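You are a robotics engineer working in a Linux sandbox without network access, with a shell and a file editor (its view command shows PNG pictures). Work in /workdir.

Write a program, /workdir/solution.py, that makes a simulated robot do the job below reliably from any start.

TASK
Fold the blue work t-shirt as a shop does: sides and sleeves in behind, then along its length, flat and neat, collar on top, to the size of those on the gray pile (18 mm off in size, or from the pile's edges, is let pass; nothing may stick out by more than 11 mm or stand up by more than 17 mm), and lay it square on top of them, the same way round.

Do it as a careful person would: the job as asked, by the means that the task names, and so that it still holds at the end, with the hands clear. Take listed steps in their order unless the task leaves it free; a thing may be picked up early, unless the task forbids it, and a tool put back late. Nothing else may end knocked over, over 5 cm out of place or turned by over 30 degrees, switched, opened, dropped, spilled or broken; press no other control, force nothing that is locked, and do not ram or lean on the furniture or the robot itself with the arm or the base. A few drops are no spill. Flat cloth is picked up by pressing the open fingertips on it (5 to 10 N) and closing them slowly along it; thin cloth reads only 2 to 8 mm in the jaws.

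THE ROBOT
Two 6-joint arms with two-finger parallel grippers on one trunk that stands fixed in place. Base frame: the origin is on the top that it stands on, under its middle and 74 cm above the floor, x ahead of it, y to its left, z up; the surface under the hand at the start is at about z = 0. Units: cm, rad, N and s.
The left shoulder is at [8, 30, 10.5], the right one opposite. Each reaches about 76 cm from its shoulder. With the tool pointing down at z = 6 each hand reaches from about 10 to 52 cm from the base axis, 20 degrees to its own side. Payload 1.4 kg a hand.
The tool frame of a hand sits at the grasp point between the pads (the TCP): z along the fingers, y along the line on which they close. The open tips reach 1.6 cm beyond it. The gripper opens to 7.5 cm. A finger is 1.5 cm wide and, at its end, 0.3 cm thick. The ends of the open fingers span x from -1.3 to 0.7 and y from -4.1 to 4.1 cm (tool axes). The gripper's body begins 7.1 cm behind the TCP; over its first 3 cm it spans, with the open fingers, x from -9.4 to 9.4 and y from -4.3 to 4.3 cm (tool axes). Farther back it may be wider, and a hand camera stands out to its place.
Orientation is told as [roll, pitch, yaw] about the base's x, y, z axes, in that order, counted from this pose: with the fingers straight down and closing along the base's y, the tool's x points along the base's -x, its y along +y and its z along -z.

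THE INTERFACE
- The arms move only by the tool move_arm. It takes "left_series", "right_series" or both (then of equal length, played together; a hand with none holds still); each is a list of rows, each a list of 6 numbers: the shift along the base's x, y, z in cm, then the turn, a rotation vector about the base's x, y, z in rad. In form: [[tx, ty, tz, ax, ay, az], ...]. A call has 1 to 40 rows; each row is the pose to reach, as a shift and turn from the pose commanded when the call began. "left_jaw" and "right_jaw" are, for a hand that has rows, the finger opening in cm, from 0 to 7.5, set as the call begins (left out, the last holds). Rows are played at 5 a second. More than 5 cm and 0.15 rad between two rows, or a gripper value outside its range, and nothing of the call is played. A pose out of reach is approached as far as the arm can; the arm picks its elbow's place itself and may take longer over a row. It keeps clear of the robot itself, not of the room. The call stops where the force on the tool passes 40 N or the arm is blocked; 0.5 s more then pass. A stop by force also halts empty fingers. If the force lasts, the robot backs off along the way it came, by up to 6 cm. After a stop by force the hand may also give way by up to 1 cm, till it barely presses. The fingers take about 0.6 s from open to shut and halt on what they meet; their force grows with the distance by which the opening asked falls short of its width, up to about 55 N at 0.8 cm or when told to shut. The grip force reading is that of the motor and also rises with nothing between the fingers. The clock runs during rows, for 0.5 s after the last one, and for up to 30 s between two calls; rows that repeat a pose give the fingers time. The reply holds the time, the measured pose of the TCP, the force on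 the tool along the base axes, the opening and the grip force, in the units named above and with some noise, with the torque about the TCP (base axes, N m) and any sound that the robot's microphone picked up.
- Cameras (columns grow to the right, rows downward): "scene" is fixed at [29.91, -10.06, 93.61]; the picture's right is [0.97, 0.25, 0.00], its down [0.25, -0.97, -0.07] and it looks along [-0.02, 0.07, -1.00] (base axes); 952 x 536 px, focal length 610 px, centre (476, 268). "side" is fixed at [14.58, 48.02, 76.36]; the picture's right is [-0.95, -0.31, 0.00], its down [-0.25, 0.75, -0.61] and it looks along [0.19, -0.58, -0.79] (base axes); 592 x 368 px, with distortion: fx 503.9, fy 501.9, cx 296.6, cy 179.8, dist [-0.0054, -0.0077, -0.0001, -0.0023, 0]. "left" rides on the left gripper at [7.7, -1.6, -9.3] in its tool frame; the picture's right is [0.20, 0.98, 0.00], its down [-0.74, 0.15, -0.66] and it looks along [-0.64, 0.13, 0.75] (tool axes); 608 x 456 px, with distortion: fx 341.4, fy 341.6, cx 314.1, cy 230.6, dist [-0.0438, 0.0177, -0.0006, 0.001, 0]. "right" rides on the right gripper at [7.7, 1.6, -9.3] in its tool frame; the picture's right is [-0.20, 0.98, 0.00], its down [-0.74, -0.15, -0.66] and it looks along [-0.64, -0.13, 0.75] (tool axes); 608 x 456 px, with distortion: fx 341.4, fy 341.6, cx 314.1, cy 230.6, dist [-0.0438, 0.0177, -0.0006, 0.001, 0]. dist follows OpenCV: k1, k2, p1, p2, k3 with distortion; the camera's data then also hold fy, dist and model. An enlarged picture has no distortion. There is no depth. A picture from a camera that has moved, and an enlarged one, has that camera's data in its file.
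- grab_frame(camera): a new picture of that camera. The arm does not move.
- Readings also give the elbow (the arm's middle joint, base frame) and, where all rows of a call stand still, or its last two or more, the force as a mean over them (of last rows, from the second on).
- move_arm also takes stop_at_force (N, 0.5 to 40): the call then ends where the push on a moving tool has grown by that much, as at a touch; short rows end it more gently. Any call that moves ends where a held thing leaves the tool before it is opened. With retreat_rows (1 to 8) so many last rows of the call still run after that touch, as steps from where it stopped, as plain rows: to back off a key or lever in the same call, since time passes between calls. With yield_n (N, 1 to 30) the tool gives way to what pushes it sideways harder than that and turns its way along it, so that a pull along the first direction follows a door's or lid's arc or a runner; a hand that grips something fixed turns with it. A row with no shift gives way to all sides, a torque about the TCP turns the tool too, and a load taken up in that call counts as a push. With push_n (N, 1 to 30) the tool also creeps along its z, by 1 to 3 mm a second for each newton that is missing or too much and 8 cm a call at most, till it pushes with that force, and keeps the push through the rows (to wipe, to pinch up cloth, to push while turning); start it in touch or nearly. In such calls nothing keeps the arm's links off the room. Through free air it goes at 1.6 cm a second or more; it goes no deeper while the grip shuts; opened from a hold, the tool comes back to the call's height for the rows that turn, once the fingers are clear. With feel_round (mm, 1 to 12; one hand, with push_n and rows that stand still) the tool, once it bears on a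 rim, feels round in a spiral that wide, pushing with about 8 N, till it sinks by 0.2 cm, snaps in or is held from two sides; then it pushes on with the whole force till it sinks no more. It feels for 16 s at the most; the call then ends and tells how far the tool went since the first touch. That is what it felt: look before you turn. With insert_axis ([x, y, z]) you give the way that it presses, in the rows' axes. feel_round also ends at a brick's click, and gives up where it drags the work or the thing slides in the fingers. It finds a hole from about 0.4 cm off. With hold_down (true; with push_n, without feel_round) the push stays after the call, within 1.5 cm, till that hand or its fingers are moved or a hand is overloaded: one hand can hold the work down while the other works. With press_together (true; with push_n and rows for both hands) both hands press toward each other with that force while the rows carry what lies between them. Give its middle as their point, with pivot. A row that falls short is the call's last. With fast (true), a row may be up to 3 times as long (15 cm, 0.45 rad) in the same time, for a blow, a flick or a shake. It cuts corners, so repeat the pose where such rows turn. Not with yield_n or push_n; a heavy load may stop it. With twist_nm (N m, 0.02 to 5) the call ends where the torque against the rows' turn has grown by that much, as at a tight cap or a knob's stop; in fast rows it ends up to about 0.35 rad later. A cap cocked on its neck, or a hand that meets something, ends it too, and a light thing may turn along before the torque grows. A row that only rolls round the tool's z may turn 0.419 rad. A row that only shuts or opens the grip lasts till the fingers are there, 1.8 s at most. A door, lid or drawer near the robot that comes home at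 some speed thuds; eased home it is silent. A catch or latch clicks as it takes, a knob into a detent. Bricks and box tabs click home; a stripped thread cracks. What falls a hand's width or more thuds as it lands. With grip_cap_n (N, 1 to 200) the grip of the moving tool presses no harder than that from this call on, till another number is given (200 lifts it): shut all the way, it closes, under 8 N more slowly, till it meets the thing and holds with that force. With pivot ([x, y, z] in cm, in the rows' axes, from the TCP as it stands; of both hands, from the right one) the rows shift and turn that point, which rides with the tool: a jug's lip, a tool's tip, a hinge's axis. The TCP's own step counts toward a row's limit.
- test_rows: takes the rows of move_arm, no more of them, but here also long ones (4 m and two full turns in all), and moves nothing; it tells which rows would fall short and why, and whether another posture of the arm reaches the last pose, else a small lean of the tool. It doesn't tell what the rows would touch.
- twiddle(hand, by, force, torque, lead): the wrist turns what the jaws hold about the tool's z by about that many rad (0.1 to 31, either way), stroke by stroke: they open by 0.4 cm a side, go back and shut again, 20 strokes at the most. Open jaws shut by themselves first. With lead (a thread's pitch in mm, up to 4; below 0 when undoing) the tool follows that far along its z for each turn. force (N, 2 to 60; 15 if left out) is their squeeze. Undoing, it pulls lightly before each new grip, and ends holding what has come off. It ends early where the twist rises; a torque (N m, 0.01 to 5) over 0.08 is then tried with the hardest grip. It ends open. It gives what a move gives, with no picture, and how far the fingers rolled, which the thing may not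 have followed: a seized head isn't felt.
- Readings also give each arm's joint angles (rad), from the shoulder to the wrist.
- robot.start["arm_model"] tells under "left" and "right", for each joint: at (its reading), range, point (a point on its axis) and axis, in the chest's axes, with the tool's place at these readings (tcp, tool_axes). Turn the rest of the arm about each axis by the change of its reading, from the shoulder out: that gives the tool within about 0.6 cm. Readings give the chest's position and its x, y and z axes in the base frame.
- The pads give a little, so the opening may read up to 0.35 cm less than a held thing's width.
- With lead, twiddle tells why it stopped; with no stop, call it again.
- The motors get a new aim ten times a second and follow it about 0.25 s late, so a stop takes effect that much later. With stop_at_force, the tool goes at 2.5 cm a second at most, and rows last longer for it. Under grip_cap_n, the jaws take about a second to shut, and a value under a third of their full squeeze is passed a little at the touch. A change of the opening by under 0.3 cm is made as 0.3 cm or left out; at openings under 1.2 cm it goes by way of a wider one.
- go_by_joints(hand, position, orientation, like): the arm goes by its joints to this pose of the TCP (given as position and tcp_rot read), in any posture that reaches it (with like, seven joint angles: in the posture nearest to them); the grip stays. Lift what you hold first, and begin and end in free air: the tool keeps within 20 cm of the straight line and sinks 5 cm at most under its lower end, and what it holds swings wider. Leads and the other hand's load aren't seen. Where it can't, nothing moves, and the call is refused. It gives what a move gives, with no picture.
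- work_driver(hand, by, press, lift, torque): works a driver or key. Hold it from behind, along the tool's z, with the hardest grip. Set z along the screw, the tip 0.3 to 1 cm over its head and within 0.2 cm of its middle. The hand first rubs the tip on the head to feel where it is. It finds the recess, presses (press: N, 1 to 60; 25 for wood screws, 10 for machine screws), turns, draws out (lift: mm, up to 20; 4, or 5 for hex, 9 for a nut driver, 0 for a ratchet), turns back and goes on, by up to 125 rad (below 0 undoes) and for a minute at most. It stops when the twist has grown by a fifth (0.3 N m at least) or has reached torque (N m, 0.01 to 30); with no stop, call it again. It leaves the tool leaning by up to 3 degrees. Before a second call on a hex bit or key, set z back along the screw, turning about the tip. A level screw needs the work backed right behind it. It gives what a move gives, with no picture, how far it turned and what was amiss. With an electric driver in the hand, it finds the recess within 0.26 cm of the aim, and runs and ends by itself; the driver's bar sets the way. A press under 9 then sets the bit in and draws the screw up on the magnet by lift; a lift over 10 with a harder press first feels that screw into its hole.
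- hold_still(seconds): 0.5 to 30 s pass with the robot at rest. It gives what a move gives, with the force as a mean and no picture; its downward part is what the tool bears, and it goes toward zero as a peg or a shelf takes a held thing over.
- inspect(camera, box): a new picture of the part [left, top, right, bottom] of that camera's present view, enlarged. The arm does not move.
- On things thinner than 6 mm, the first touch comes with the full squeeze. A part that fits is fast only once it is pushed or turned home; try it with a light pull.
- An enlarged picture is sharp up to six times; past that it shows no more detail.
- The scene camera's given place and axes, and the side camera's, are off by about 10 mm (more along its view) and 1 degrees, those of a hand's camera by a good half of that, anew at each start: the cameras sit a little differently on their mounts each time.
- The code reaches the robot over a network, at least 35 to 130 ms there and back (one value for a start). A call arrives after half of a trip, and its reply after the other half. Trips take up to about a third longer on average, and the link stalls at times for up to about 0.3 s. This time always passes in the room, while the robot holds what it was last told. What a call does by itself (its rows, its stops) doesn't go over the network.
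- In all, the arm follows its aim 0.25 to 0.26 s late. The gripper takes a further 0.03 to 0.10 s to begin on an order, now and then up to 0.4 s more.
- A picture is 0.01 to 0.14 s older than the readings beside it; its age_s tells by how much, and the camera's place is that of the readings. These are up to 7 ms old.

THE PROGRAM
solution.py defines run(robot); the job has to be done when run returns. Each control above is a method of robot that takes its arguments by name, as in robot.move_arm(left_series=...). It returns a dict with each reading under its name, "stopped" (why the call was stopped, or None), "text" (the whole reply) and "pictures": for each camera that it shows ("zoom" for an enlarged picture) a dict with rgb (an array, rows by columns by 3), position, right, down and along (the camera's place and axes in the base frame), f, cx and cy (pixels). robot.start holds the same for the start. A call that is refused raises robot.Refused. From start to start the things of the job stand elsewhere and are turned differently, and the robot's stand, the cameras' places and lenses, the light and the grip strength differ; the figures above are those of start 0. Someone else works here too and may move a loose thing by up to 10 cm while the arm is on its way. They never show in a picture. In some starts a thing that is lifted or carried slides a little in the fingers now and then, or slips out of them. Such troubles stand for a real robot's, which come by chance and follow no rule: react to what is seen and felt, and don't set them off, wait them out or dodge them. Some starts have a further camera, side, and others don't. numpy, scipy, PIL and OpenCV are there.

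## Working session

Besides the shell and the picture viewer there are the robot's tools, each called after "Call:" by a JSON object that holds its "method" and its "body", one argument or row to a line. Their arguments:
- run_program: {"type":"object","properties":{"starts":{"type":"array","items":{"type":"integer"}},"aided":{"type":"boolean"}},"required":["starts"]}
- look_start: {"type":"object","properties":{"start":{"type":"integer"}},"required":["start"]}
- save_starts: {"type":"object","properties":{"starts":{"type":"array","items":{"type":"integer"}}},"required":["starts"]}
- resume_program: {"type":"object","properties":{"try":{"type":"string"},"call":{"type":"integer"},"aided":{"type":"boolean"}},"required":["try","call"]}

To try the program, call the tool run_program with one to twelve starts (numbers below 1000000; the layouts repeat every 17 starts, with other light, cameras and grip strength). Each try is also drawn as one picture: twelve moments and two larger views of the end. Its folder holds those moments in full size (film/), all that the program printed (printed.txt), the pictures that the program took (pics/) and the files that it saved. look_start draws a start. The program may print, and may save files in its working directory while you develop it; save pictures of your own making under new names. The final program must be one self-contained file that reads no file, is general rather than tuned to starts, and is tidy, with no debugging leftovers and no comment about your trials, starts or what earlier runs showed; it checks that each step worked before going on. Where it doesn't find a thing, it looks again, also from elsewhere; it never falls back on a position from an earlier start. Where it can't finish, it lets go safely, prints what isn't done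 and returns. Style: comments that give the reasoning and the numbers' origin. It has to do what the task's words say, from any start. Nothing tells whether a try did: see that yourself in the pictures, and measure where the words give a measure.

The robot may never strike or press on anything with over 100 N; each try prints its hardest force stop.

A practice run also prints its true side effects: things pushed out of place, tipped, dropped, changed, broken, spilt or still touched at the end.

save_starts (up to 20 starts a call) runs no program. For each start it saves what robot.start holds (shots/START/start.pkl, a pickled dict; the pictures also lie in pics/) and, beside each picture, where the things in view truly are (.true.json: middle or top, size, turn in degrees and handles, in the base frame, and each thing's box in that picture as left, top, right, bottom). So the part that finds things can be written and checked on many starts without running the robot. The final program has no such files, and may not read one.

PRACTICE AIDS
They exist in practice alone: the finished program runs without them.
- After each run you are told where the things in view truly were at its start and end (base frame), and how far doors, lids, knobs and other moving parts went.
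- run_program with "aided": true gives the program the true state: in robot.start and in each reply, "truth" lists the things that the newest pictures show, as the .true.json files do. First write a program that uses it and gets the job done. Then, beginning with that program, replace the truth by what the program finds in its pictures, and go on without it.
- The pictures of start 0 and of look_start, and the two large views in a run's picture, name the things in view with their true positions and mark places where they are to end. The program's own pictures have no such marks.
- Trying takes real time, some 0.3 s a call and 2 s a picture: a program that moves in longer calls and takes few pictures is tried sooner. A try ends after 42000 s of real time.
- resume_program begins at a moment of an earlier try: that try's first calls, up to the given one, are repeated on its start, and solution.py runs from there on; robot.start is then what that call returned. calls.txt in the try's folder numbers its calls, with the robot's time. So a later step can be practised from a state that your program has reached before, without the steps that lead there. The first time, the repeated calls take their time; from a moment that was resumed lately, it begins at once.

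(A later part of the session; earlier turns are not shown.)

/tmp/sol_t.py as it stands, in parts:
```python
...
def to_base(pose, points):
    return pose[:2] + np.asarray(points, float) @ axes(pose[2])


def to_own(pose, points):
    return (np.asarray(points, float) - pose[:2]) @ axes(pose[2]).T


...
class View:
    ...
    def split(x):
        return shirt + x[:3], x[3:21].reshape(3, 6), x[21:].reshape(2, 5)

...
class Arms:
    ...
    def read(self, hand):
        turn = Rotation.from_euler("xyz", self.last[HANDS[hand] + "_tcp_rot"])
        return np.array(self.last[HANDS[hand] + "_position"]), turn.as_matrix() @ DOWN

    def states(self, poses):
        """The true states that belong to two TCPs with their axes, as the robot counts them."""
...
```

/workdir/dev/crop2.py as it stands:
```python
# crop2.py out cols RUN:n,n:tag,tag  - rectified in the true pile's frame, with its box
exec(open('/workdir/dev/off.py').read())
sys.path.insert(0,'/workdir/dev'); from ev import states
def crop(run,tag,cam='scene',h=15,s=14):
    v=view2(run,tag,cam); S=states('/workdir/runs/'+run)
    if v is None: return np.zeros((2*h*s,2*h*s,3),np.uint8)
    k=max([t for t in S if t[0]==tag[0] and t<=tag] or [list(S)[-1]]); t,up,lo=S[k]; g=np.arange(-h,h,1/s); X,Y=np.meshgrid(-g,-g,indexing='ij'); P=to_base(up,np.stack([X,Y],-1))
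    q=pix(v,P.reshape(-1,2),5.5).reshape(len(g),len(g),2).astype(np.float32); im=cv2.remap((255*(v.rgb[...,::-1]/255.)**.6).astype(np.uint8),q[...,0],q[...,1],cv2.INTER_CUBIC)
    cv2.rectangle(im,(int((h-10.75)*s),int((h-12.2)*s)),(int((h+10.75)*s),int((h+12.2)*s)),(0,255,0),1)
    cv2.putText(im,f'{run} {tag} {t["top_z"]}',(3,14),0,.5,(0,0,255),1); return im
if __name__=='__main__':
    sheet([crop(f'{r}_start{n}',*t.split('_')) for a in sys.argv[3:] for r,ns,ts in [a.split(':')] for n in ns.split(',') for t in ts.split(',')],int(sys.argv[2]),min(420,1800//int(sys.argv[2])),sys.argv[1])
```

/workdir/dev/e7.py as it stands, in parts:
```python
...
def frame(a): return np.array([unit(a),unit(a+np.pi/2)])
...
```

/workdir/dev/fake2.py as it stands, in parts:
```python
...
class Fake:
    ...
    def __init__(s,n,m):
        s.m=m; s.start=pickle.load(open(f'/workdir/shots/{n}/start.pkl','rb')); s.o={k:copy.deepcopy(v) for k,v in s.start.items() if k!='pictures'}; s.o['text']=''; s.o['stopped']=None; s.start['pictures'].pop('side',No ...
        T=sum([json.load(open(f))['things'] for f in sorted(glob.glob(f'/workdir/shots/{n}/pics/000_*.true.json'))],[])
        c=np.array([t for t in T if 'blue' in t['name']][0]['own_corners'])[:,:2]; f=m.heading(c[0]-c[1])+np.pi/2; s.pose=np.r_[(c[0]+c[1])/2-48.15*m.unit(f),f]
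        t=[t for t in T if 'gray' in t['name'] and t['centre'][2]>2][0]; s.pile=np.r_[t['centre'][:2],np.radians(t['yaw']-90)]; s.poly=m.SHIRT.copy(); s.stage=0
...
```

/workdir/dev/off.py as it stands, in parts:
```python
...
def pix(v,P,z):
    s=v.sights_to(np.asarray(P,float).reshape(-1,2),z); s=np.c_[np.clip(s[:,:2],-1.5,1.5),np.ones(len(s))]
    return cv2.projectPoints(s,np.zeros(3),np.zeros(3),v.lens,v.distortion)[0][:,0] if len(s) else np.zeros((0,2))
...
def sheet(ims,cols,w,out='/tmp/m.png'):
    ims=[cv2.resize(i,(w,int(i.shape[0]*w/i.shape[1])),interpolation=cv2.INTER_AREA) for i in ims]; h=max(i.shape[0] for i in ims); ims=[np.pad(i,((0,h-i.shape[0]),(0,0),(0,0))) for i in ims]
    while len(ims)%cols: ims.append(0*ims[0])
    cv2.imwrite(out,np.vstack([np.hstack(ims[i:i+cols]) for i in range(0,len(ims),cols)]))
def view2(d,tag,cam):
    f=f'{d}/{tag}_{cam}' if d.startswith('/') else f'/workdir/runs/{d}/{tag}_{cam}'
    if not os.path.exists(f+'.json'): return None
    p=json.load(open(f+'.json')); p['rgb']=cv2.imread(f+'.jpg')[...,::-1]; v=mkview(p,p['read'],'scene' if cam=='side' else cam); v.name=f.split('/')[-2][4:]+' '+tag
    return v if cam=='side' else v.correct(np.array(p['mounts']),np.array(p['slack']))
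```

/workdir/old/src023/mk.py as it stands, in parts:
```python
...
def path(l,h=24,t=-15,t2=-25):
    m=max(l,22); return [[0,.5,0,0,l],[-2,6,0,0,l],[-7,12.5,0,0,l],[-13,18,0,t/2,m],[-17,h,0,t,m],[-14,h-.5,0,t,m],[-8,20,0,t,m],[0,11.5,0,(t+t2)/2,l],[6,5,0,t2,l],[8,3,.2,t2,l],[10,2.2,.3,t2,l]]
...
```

View /tmp/m.png

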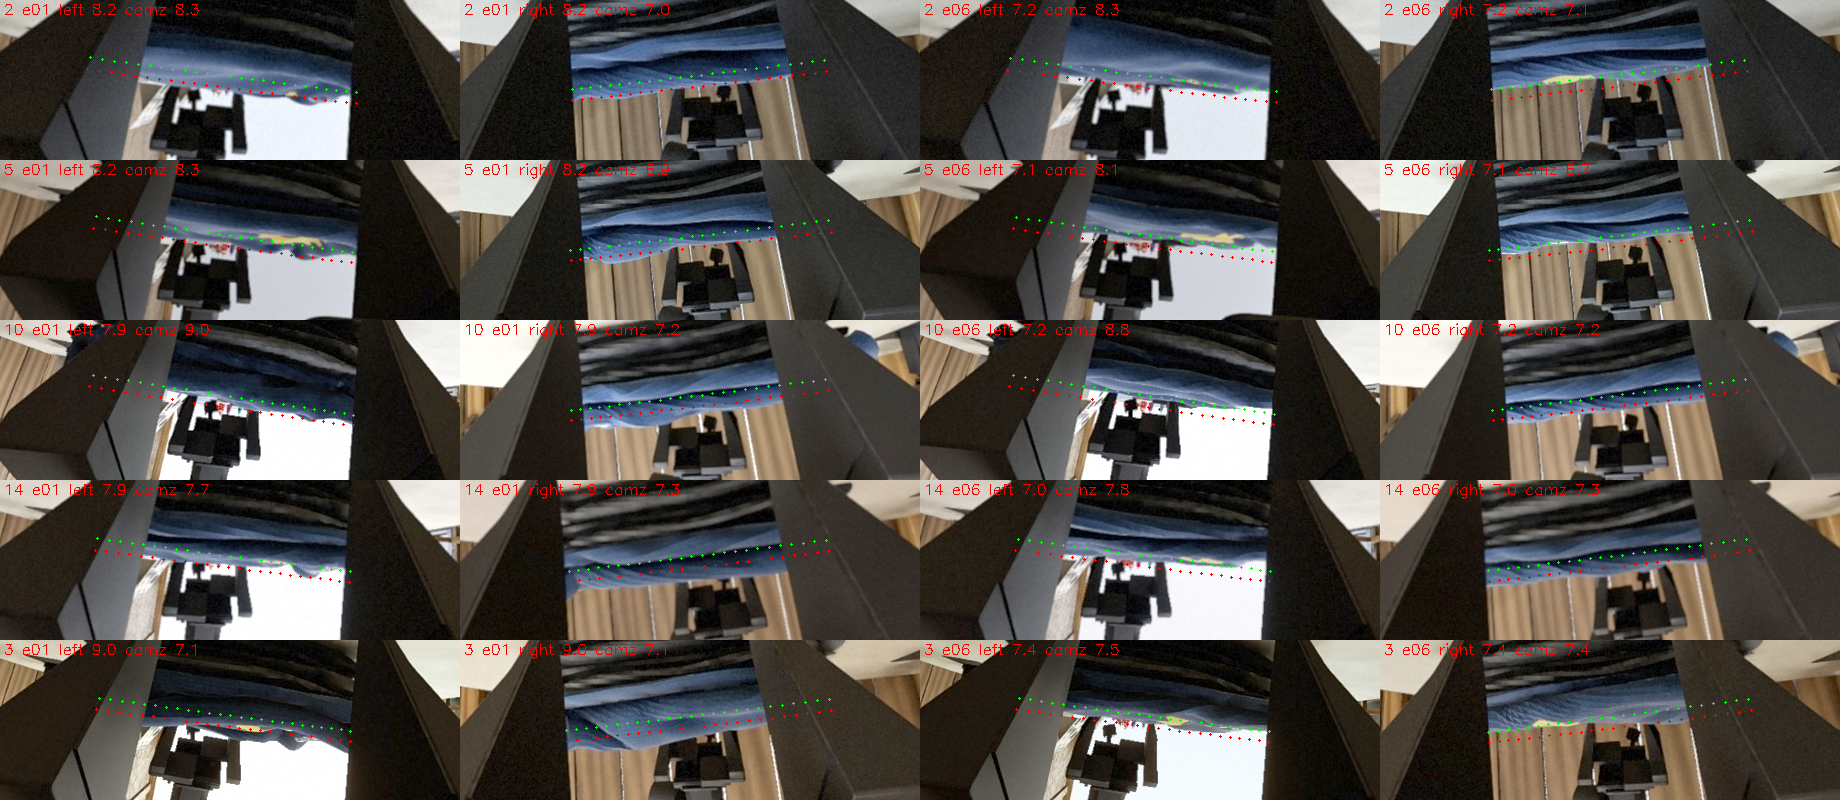

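```bash
cd /workdir; python3 - <<'EOF'
exec(open('/workdir/dev/crop2.py').read().split("if __name__")[0])
def c2(run,tag,cam,z,h=15,s=20,gam=.6):
    v=view2(run,tag,cam); S=states('/workdir/runs/'+run); k=max([t for t in S if t[0]==tag[0] and t<=tag]); t,up,lo=S[k]
    g=np.arange(-h,h,1/s); X,Y=np.meshgrid(-g,-g,indexing='ij'); P=to_base(up,np.stack([X,Y],-1))
    q=pix(v,P.reshape(-1,2),z).reshape(len(g),len(g),2).astype(np.float32); im=cv2.remap((255*(v.rgb[...,::-1]/255.)**gam).astype(np.uint8),q[...,0],q[...,1],cv2.INTER_CUBIC)
    cv2.rectangle(im,(int((h-10.75)*s),int((h-12.2)*s)),(int((h+10.75)*s),int((h+12.2)*s)),(0,255,0),1)
    if z>4.5:
        for p in to_own(up,np.array(t['own_corners'])[:2,:2]): cv2.circle(im,(int((h-p[1])*s),int((h-p[0])*s)),4,(0,0,255),-1)
    cv2.putText(im,f'{run} {tag}',(3,14),0,.5,(0,0,255),1); return im
ims=[c2('034_start7','q04','scene',3.7,gam=.45),c2('034_start8','q04','scene',3.7,gam=.45)]+[c2(f'034_start{n}','e06','scene',5) for n in (0,1,2,3,5,7,8,10,12,14)]
sheet(ims,4,440)
EOF
```

```text
Traceback (most recent call last):
  File "<stdin>", line 10, in <module>
  File "<stdin>", line 5, in c2
  File "<string>", line 29, in pix
AttributeError: 'NoneType' object has no attribute 'sights_to'
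```

View /tmp/m.png

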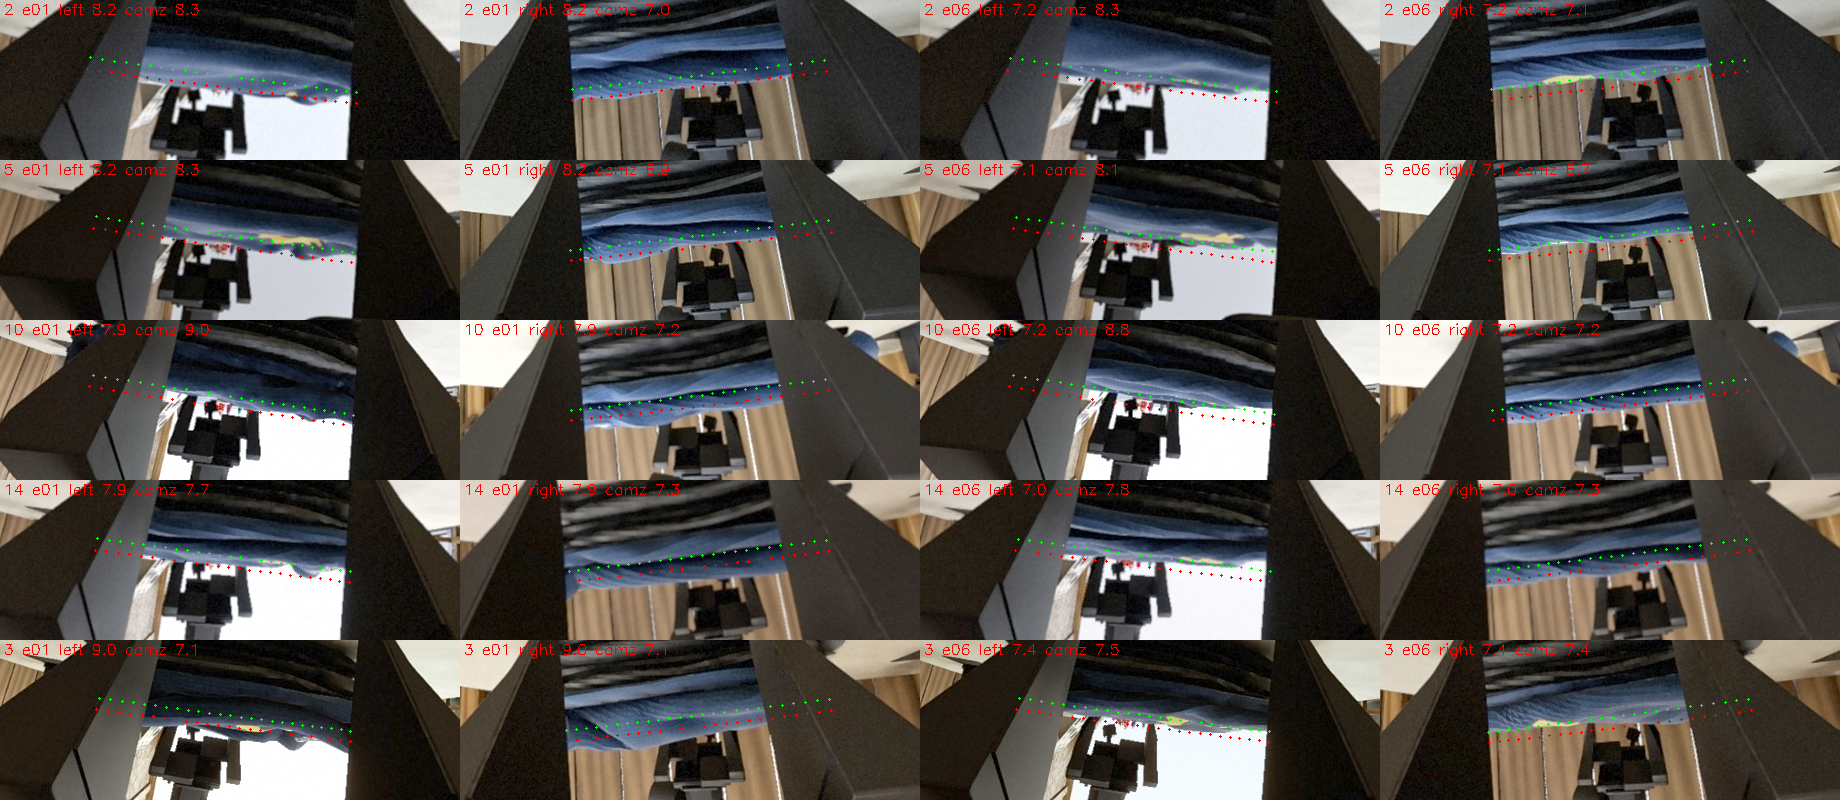

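```bash
cd /workdir; cat > dev/c2.py <<'EOF'
exec(open('/workdir/dev/crop2.py').read().split("if __name__")[0])
def c2(run,tag,cam,z,h=15,s=20,gam=.6):
    v=view2(run,tag,cam); S=states('/workdir/runs/'+run); k=max([t for t in S if t[0]==tag[0] and t<=tag]); t,up,lo=S[k]
    g=np.arange(-h,h,1/s); X,Y=np.meshgrid(-g,-g,indexing='ij'); P=to_base(up,np.stack([X,Y],-1))
    q=pix(v,P.reshape(-1,2),z).reshape(len(g),len(g),2).astype(np.float32); im=cv2.remap((255*(v.rgb[...,::-1]/255.)**gam).astype(np.uint8),q[...,0],q[...,1],cv2.INTER_CUBIC)
    cv2.rectangle(im,(int((h-10.75)*s),int((h-12.2)*s)),(int((h+10.75)*s),int((h+12.2)*s)),(0,255,0),1)
    if z>4.5:
        for p in to_own(up,np.array(t['own_corners'])[:2,:2]): cv2.circle(im,(int((h-p[1])*s),int((h-p[0])*s)),4,(0,0,255),-1)
    cv2.putText(im,f'{run} {tag} {t["top_z"]}',(3,14),0,.5,(0,0,255),1); return im
EOF
python3 - <<'EOF'
exec(open('/workdir/dev/c2.py').read())
ims=[c2('034_start7','g01','scene',3.7,gam=.45),c2('034_start8','q02','left',3.7,gam=.45)]+[c2(f'034_start{n}','e06','scene',5) for n in (0,1,2,3,5,7,8,10,12,14)]
sheet(ims,4,400,'/tmp/m2.png')
EOF
```

```text
(no output)
```

View /tmp/m2.png

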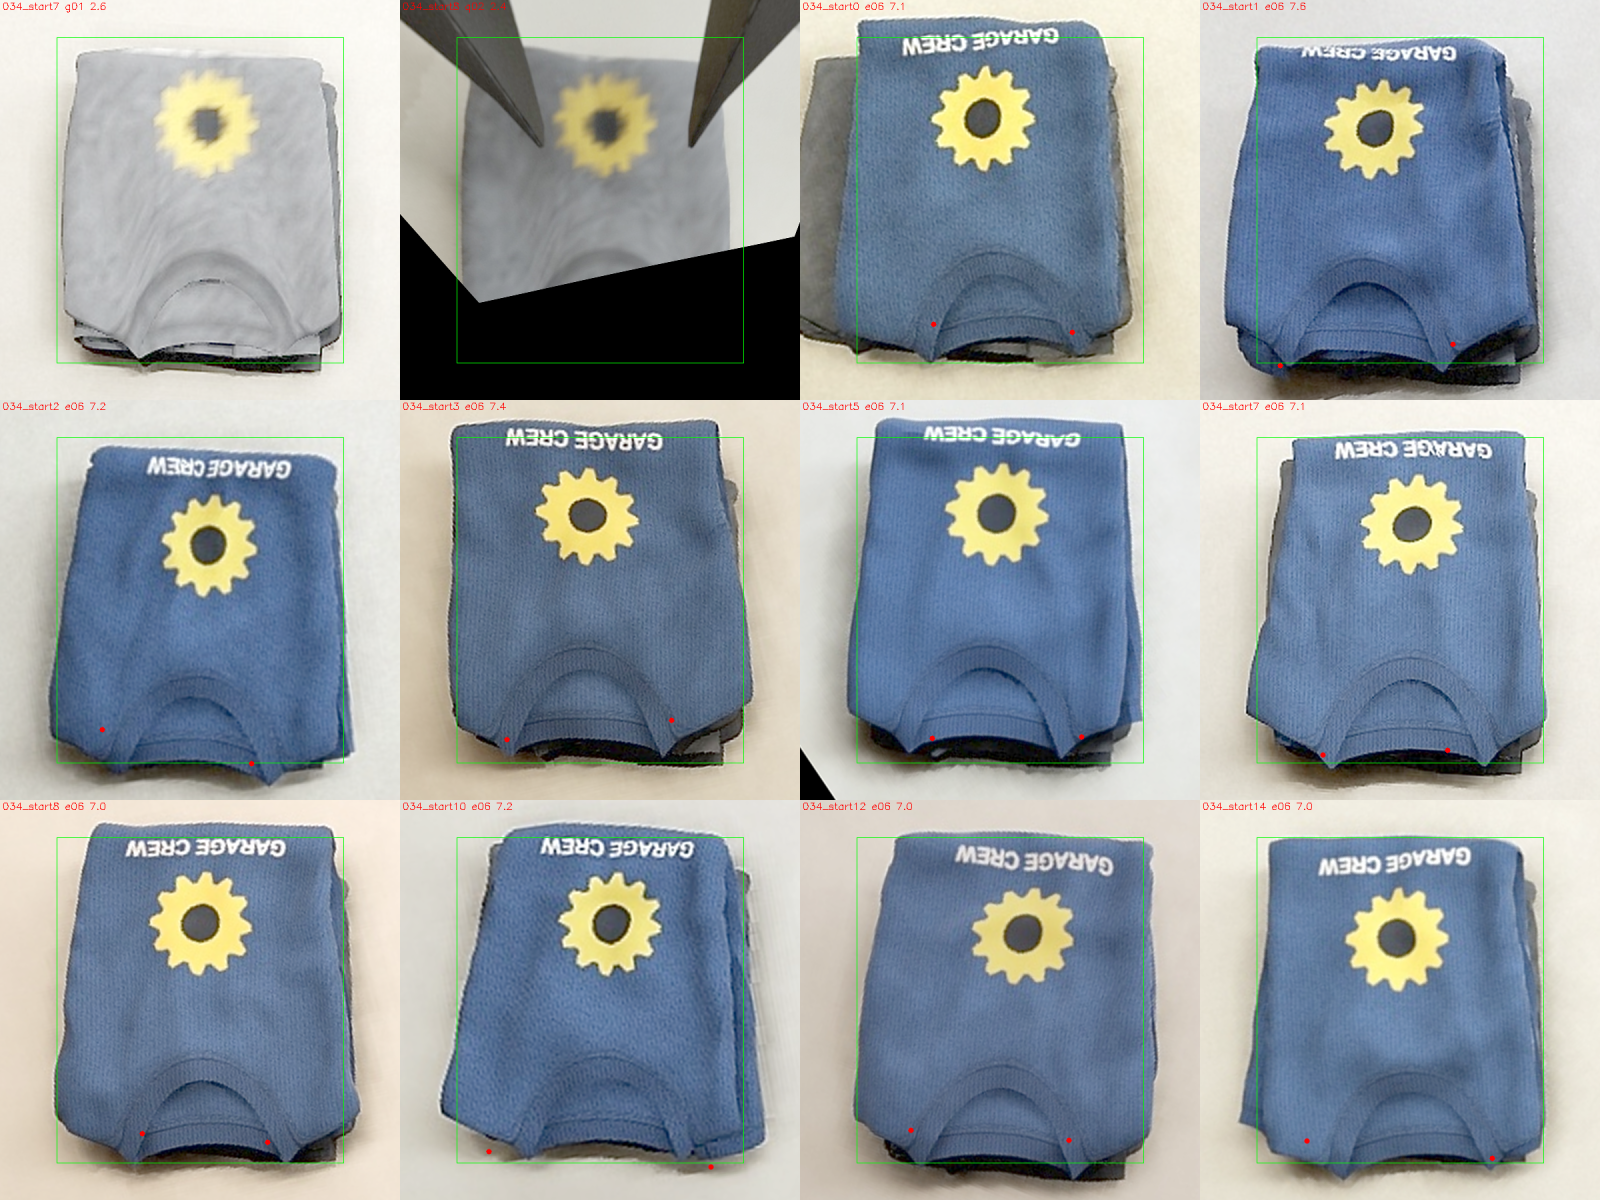

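```bash
cd /workdir; python3 - <<'EOF'
import sys,glob,re; sys.path.insert(0,'/workdir/dev'); from ev import *
n=0
for run in sorted(glob.glob('/workdir/runs/02[6-9]_start*')+glob.glob('/workdir/runs/03*_start*')):
    S=states(run); R={k:np.r_[(lo[:2]-up[:2])@frame(up[2]).T,np.degrees(lo[2]-up[2])] for k,(t,up,lo) in S.items() if up is not None and lo is not None}
    if not R: continue
    n+=1; r0=list(R.values())[0]; bad=[(k,r-r0) for k,r in R.items() if np.linalg.norm((r-r0)[:2])>.8 and k[0] in 'gz']
    if bad: print(run[14:],bad[0],bad[-1])
print(n)
EOF
for n in 0 13; do grep -A400 "^\[.*\] q " runs/034_start$n/log.txt | grep -v TRUTH | awk '/\] g /{exit} {print}' | cut -c1-170 | head -40; done
```

```text
026_start0 ('z01', array([-0.9,  0.1,  1.0])) ('z01', array([-0.9,  0.1,  1.0]))
026_start1 ('z01', array([-1.1,  0.1,  4.0])) ('z01', array([-1.1,  0.1,  4.0]))
026_start10 ('z01', array([-2.4,  0.0,  2.0])) ('z01', array([-2.4,  0.0,  2.0]))
026_start15 ('z01', array([-0.6, -0.8,  0.0])) ('z01', array([-0.6, -0.8,  0.0]))
026_start3 ('z01', array([-1.2,  0.5,  2.0])) ('z01', array([-1.2,  0.5,  2.0]))
026_start6 ('z01', array([-1.8,  0.9,  6.0])) ('z01', array([-1.8,  0.9,  6.0]))
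027_start28 ('z01', array([-0.6, -3.0, 12.0])) ('z01', array([-0.6, -3.0, 12.0]))
027_start33 ('z01', array([-0.9,  0.3,  4.0])) ('z01', array([-0.9,  0.3,  4.0]))
027_start6 ('z01', array([ 0.1, -0.9, 11.0])) ('z01', array([ 0.1, -0.9, 11.0]))
028_start1 ('g01', array([ 0.4,  1.0,  1.0])) ('g04', array([ 0.4,  1.0,  1.0]))
028_start2 ('g01', array([ 0.4,  0.8,  0.0])) ('g04', array([ 0.4,  0.8,  0.0]))
028_start5 ('g01', array([ 0.7,  2.6,  2.0])) ('z01', array([ 0.1,  0.9,  3.0]))
029_start1 ('g01', array([ 0.4,  0.8,  1.0])) ('z01', array([ 0.4,  0.9,  1.0]))
029_start12 ('g01', array([ 0.5,  0.9, -0.0])) ('z01', array([ 0.3,  1.0,  1.0]))
029_start2 ('g01', array([ 0.4,  0.8,  0.0])) ('z01', array([ 0.4,  0.8,  0.0]))
029_start5 ('g01', array([ 0.4,  1.0,  0.0])) ('z01', array([ 0.3,  1.0,  0.0]))
029_start7 ('g01', array([ 0.4,  0.9,  0.0])) ('z01', array([ 0.4,  0.8,  0.0]))
030_start1 ('g01', array([ 0.5,  1.1,  1.0])) ('z01', array([ 0.3,  1.3,  0.0]))
030_start15 ('g01', array([ 0.5,  1.5,  0.0])) ('z01', array([ 1.1,  1.3, -2.0]))
030_start2 ('g01', array([ 0.4,  0.9,  0.0])) ('z01', array([ 0.4,  0.9,  0.0]))
030_start7 ('g01', array([ 0.4,  0.8,  0.0])) ('z01', array([ 0.4,  0.8,  0.0]))
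031_start1 ('g01', array([ 0.4,  0.9,  1.0])) ('z01', array([ 0.4,  0.9,  1.0]))
031_start12 ('g01', array([ 0.5,  0.9, -0.0])) ('z01', array([ 0.5,  0.9, -0.0]))
031_start2 ('g01', array([ 0.8,  1.8,  1.0])) ('z01', array([ 0.7,  1.8,  1.0]))
031_start5 ('g01', array([ 0.4,  1.0,  0.0])) ('z01', array([ 0.4,  1.0,  0.0]))
031_start7 ('g01', array([ 0.4,  1.1,  1.0])) ('z01', array([ 0.4,  1.0,  0.0]))
032_start1 ('g01', array([ 0.4,  0.9,  1.0])) ('g03', array([ 0.4,  0.9,  1.0]))
032_start12 ('g01', array([ 0.5,  0.9, -0.0])) ('g03', array([ 0.5,  0.9, -0.0]))
032_start13 ('g01', array([ 4.3, 24.1, -5.0])) ('g01', array([ 4.3, 24.1, -5.0]))
032_start2 ('g01', array([ 0.4,  0.8,  0.0])) ('g03', array([ 0.4,  0.8,  0.0]))
032_start3 ('z01', array([  1.7, -12.2,  21.0])) ('z01', array([  1.7, -12.2,  21.0]))
032_start5 ('g01', array([ 0.4,  1.0,  0.0])) ('g03', array([ 0.4,  1.0,  0.0]))
032_start7 ('g01', array([ 0.4,  0.9,  0.0])) ('g03', array([ 0.4,  0.9,  0.0]))
033_start1 ('g02', array([ 0.4,  0.9,  0.0])) ('z01', array([ 0.4,  0.9,  0.0]))
033_start12 ('g01', array([ 0.5,  0.9,  1.0])) ('z01', array([ 0.5,  2.0,  4.0]))
033_start13 ('g01', array([ 4.1, 24.5, -5.0])) ('g01', array([ 4.1, 24.5, -5.0]))
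033_start2 ('g01', array([ 0.4,  0.8,  0.0])) ('z01', array([ 0.4,  0.7,  0.0]))
033_start5 ('g01', array([ 0.4,  1.1,  1.0])) ('z01', array([ 0.4,  1.1,  1.0]))
033_start7 ('g01', array([ 0.4,  0.8,  0.0])) ('z01', array([ 0.4,  0.8,  0.0]))
034_start0 ('g01', array([ 0.4,  6.2, -1.0])) ('z01', array([ 0.6,  6.2, -2.0]))
034_start1 ('g01', array([ 0.4,  1.0,  0.0])) ('z01', array([ 0.4,  1.0,  1.0]))
034_start12 ('g01', array([ 0.5,  1.0, -0.0])) ('z01', array([ 0.5,  1.0, -0.0]))
034_start13 ('g01', array([ 0.7,  5.2, -2.0])) ('z01', array([ 0.8,  6.0, -2.0]))
034_start2 ('g01', array([ 0.4,  0.9,  1.0])) ('z01', array([ 0.4,  0.9,  1.0]))
034_start5 ('g01', array([ 0.4,  1.1,  1.0])) ('z01', array([ 0.4,  1.1,  1.0]))
034_start7 ('g01', array([ 0.4,  0.8,  0.0])) ('z01', array([ 0.4,  0.8,  0.0]))
108
[55] q travel<observe<fetch_pile n=24 t=99.2 real=932 
     left [24.07 51.74 13.99] [30.  0.  1.] err [ 0.07 -0.26 -0.01] F [1.8, 3.6, 1.1] w 7.47
     right [ 29.22 -47.8   12.09] [10. -0.  0.] err [0.22 0.2  0.09] F [0.2, 0.6, -0.7] w 7.5
BESIDE [39.5  13.77 -3.  ] strip [ 38.86 -17.23   7.77]
[57] q travel<slide_pile<fetch_pile n=8 t=101.6 real=934 
     left [43.27 38.74  8.39] [-9.  0.  0.] err [0.07 0.18 0.29] F [3.9, 0.2, 1.3] w 7.47
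     right [ 28.99 -47.9   14.84] [10. -0.  1.] err [-0.01  0.1  -0.16] F [-4.2, 1.4, -4.0] w 7.5
[59] q go<press<slide n=3 t=103.0 real=935 
     left [43.5  38.72  3.85] [-9.  0.  0.] err [0.29 0.17 0.45] F [3.2, 0.7, 1.7] w 7.47
[60] q go<press<slide n=1 t=103.8 real=936 
     left [43.55 38.79  3.53] [-9.  1.  1.] err [0.34 0.23 1.05] F [3.2, 1.2, 5.1] w 7.45
[61] q slide<slide_pile<fetch_pile n=14 t=107.2 real=941 
     left [39.26 14.02  3.59] [-3.  1.  1.] err [0.16 1.02 1.38] F [-3.7, 3.7, 4.1] w 7.45
     right [ 28.89 -47.91  12.01] [10.  0.  0.] err [-0.11  0.09  0.01] F [-1.2, 1.8, -1.4] w 7.5
[62] q slide<slide_pile<fetch_pile n=4 t=108.7 real=943 
     left [39.14 13.43  8.1 ] [-3.  1.  0.] err [0.04 0.42 0.  ] F [-1.6, 2.0, -1.6] w 7.47
[63] q travel<observe<fetch_pile n=12 t=111.7 real=945 
     left [24.09 52.05 13.81] [30.  1.  1.] err [ 0.09  0.05 -0.19] F [-1.6, -1.7, -2.4] w 7.47
  PILE q03 [39.3, 19.4, 1.0] -4.0
  PILE q03 [39.7, 13.0, 3.1] -1.0
BESIDE [39.5  13.78 -3.  ] strip [ 38.87 -17.22   7.82]
[55] q travel<observe<fetch_pile n=24 t=100.2 real=935 
     left [24.13 51.95 13.9 ] [30.  0.  1.] err [ 0.13 -0.05 -0.1 ] F [-2.2, -2.0, -2.1] w 7.5
     right [ 29.29 -47.97  12.02] [10.  0.  0.] err [0.29 0.03 0.02] F [-2.5, 2.7, -1.6] w 7.47
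BESIDE [39.5  13.46 -3.  ] strip [ 38.78 -17.54   8.25]
[57] q travel<slide_pile<fetch_pile n=8 t=102.6 real=937 
     left [44.3  37.94  8.52] [-6.  0.  1.] err [-0.04  0.22  0.42] F [4.3, 0.9, 1.9] w 7.5
     right [ 29.11 -47.88  14.99] [10. -0.  1.] err [ 0.11  0.12 -0.01] F [-1.6, 0.6, -1.7] w 7.47
[59] q go<press<slide n=3 t=104.0 real=938 
     left [44.45 37.89  3.96] [-6.  0.  0.] err [0.11 0.18 0.56] F [1.9, 0.6, 2.4] w 7.5
[60] q go<press<slide n=1 t=104.9 real=939 
     left [44.49 37.94  3.55] [-6.  1.  1.] err [0.15 0.23 0.99] F [2.4, -0.3, 3.8] w 7.5
[61] q slide<slide_pile<fetch_pile n=14 t=108.5 real=944 
     left [39.39 13.66  3.61] [-3.  1.  1.] err [0.2  0.95 1.39] F [-1.0, 4.3, 5.5] w 7.47
     right [ 29.13 -47.87  11.96] [10.  0.  0.] err [ 0.13  0.13 -0.04] F [-1.5, 0.2, -1.6] w 7.47
[62] q slide<slide_pile<fetch_pile n=4 t=110.0 real=946 
     left [39.24 13.05  7.96] [-3.  0.  0.] err [ 0.05  0.35 -0.14] F [-1.2, 0.0, -1.1] w 7.5
[63] q travel<observe<fetch_pile n=12 t=113.1 real=948 
     left [23.88 51.94 14.06] [30.  1.  1.] err [-0.12 -0.06  0.06] F [1.3, 0.5, -0.2] w 7.5
  PILE q03 [40.3, 18.4, 1.0] -3.0
  PILE q03 [40.7, 13.0, 3.1] 2.0
BESIDE [39.5  13.45 -3.  ] strip [ 38.76 -17.55   8.26]
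```

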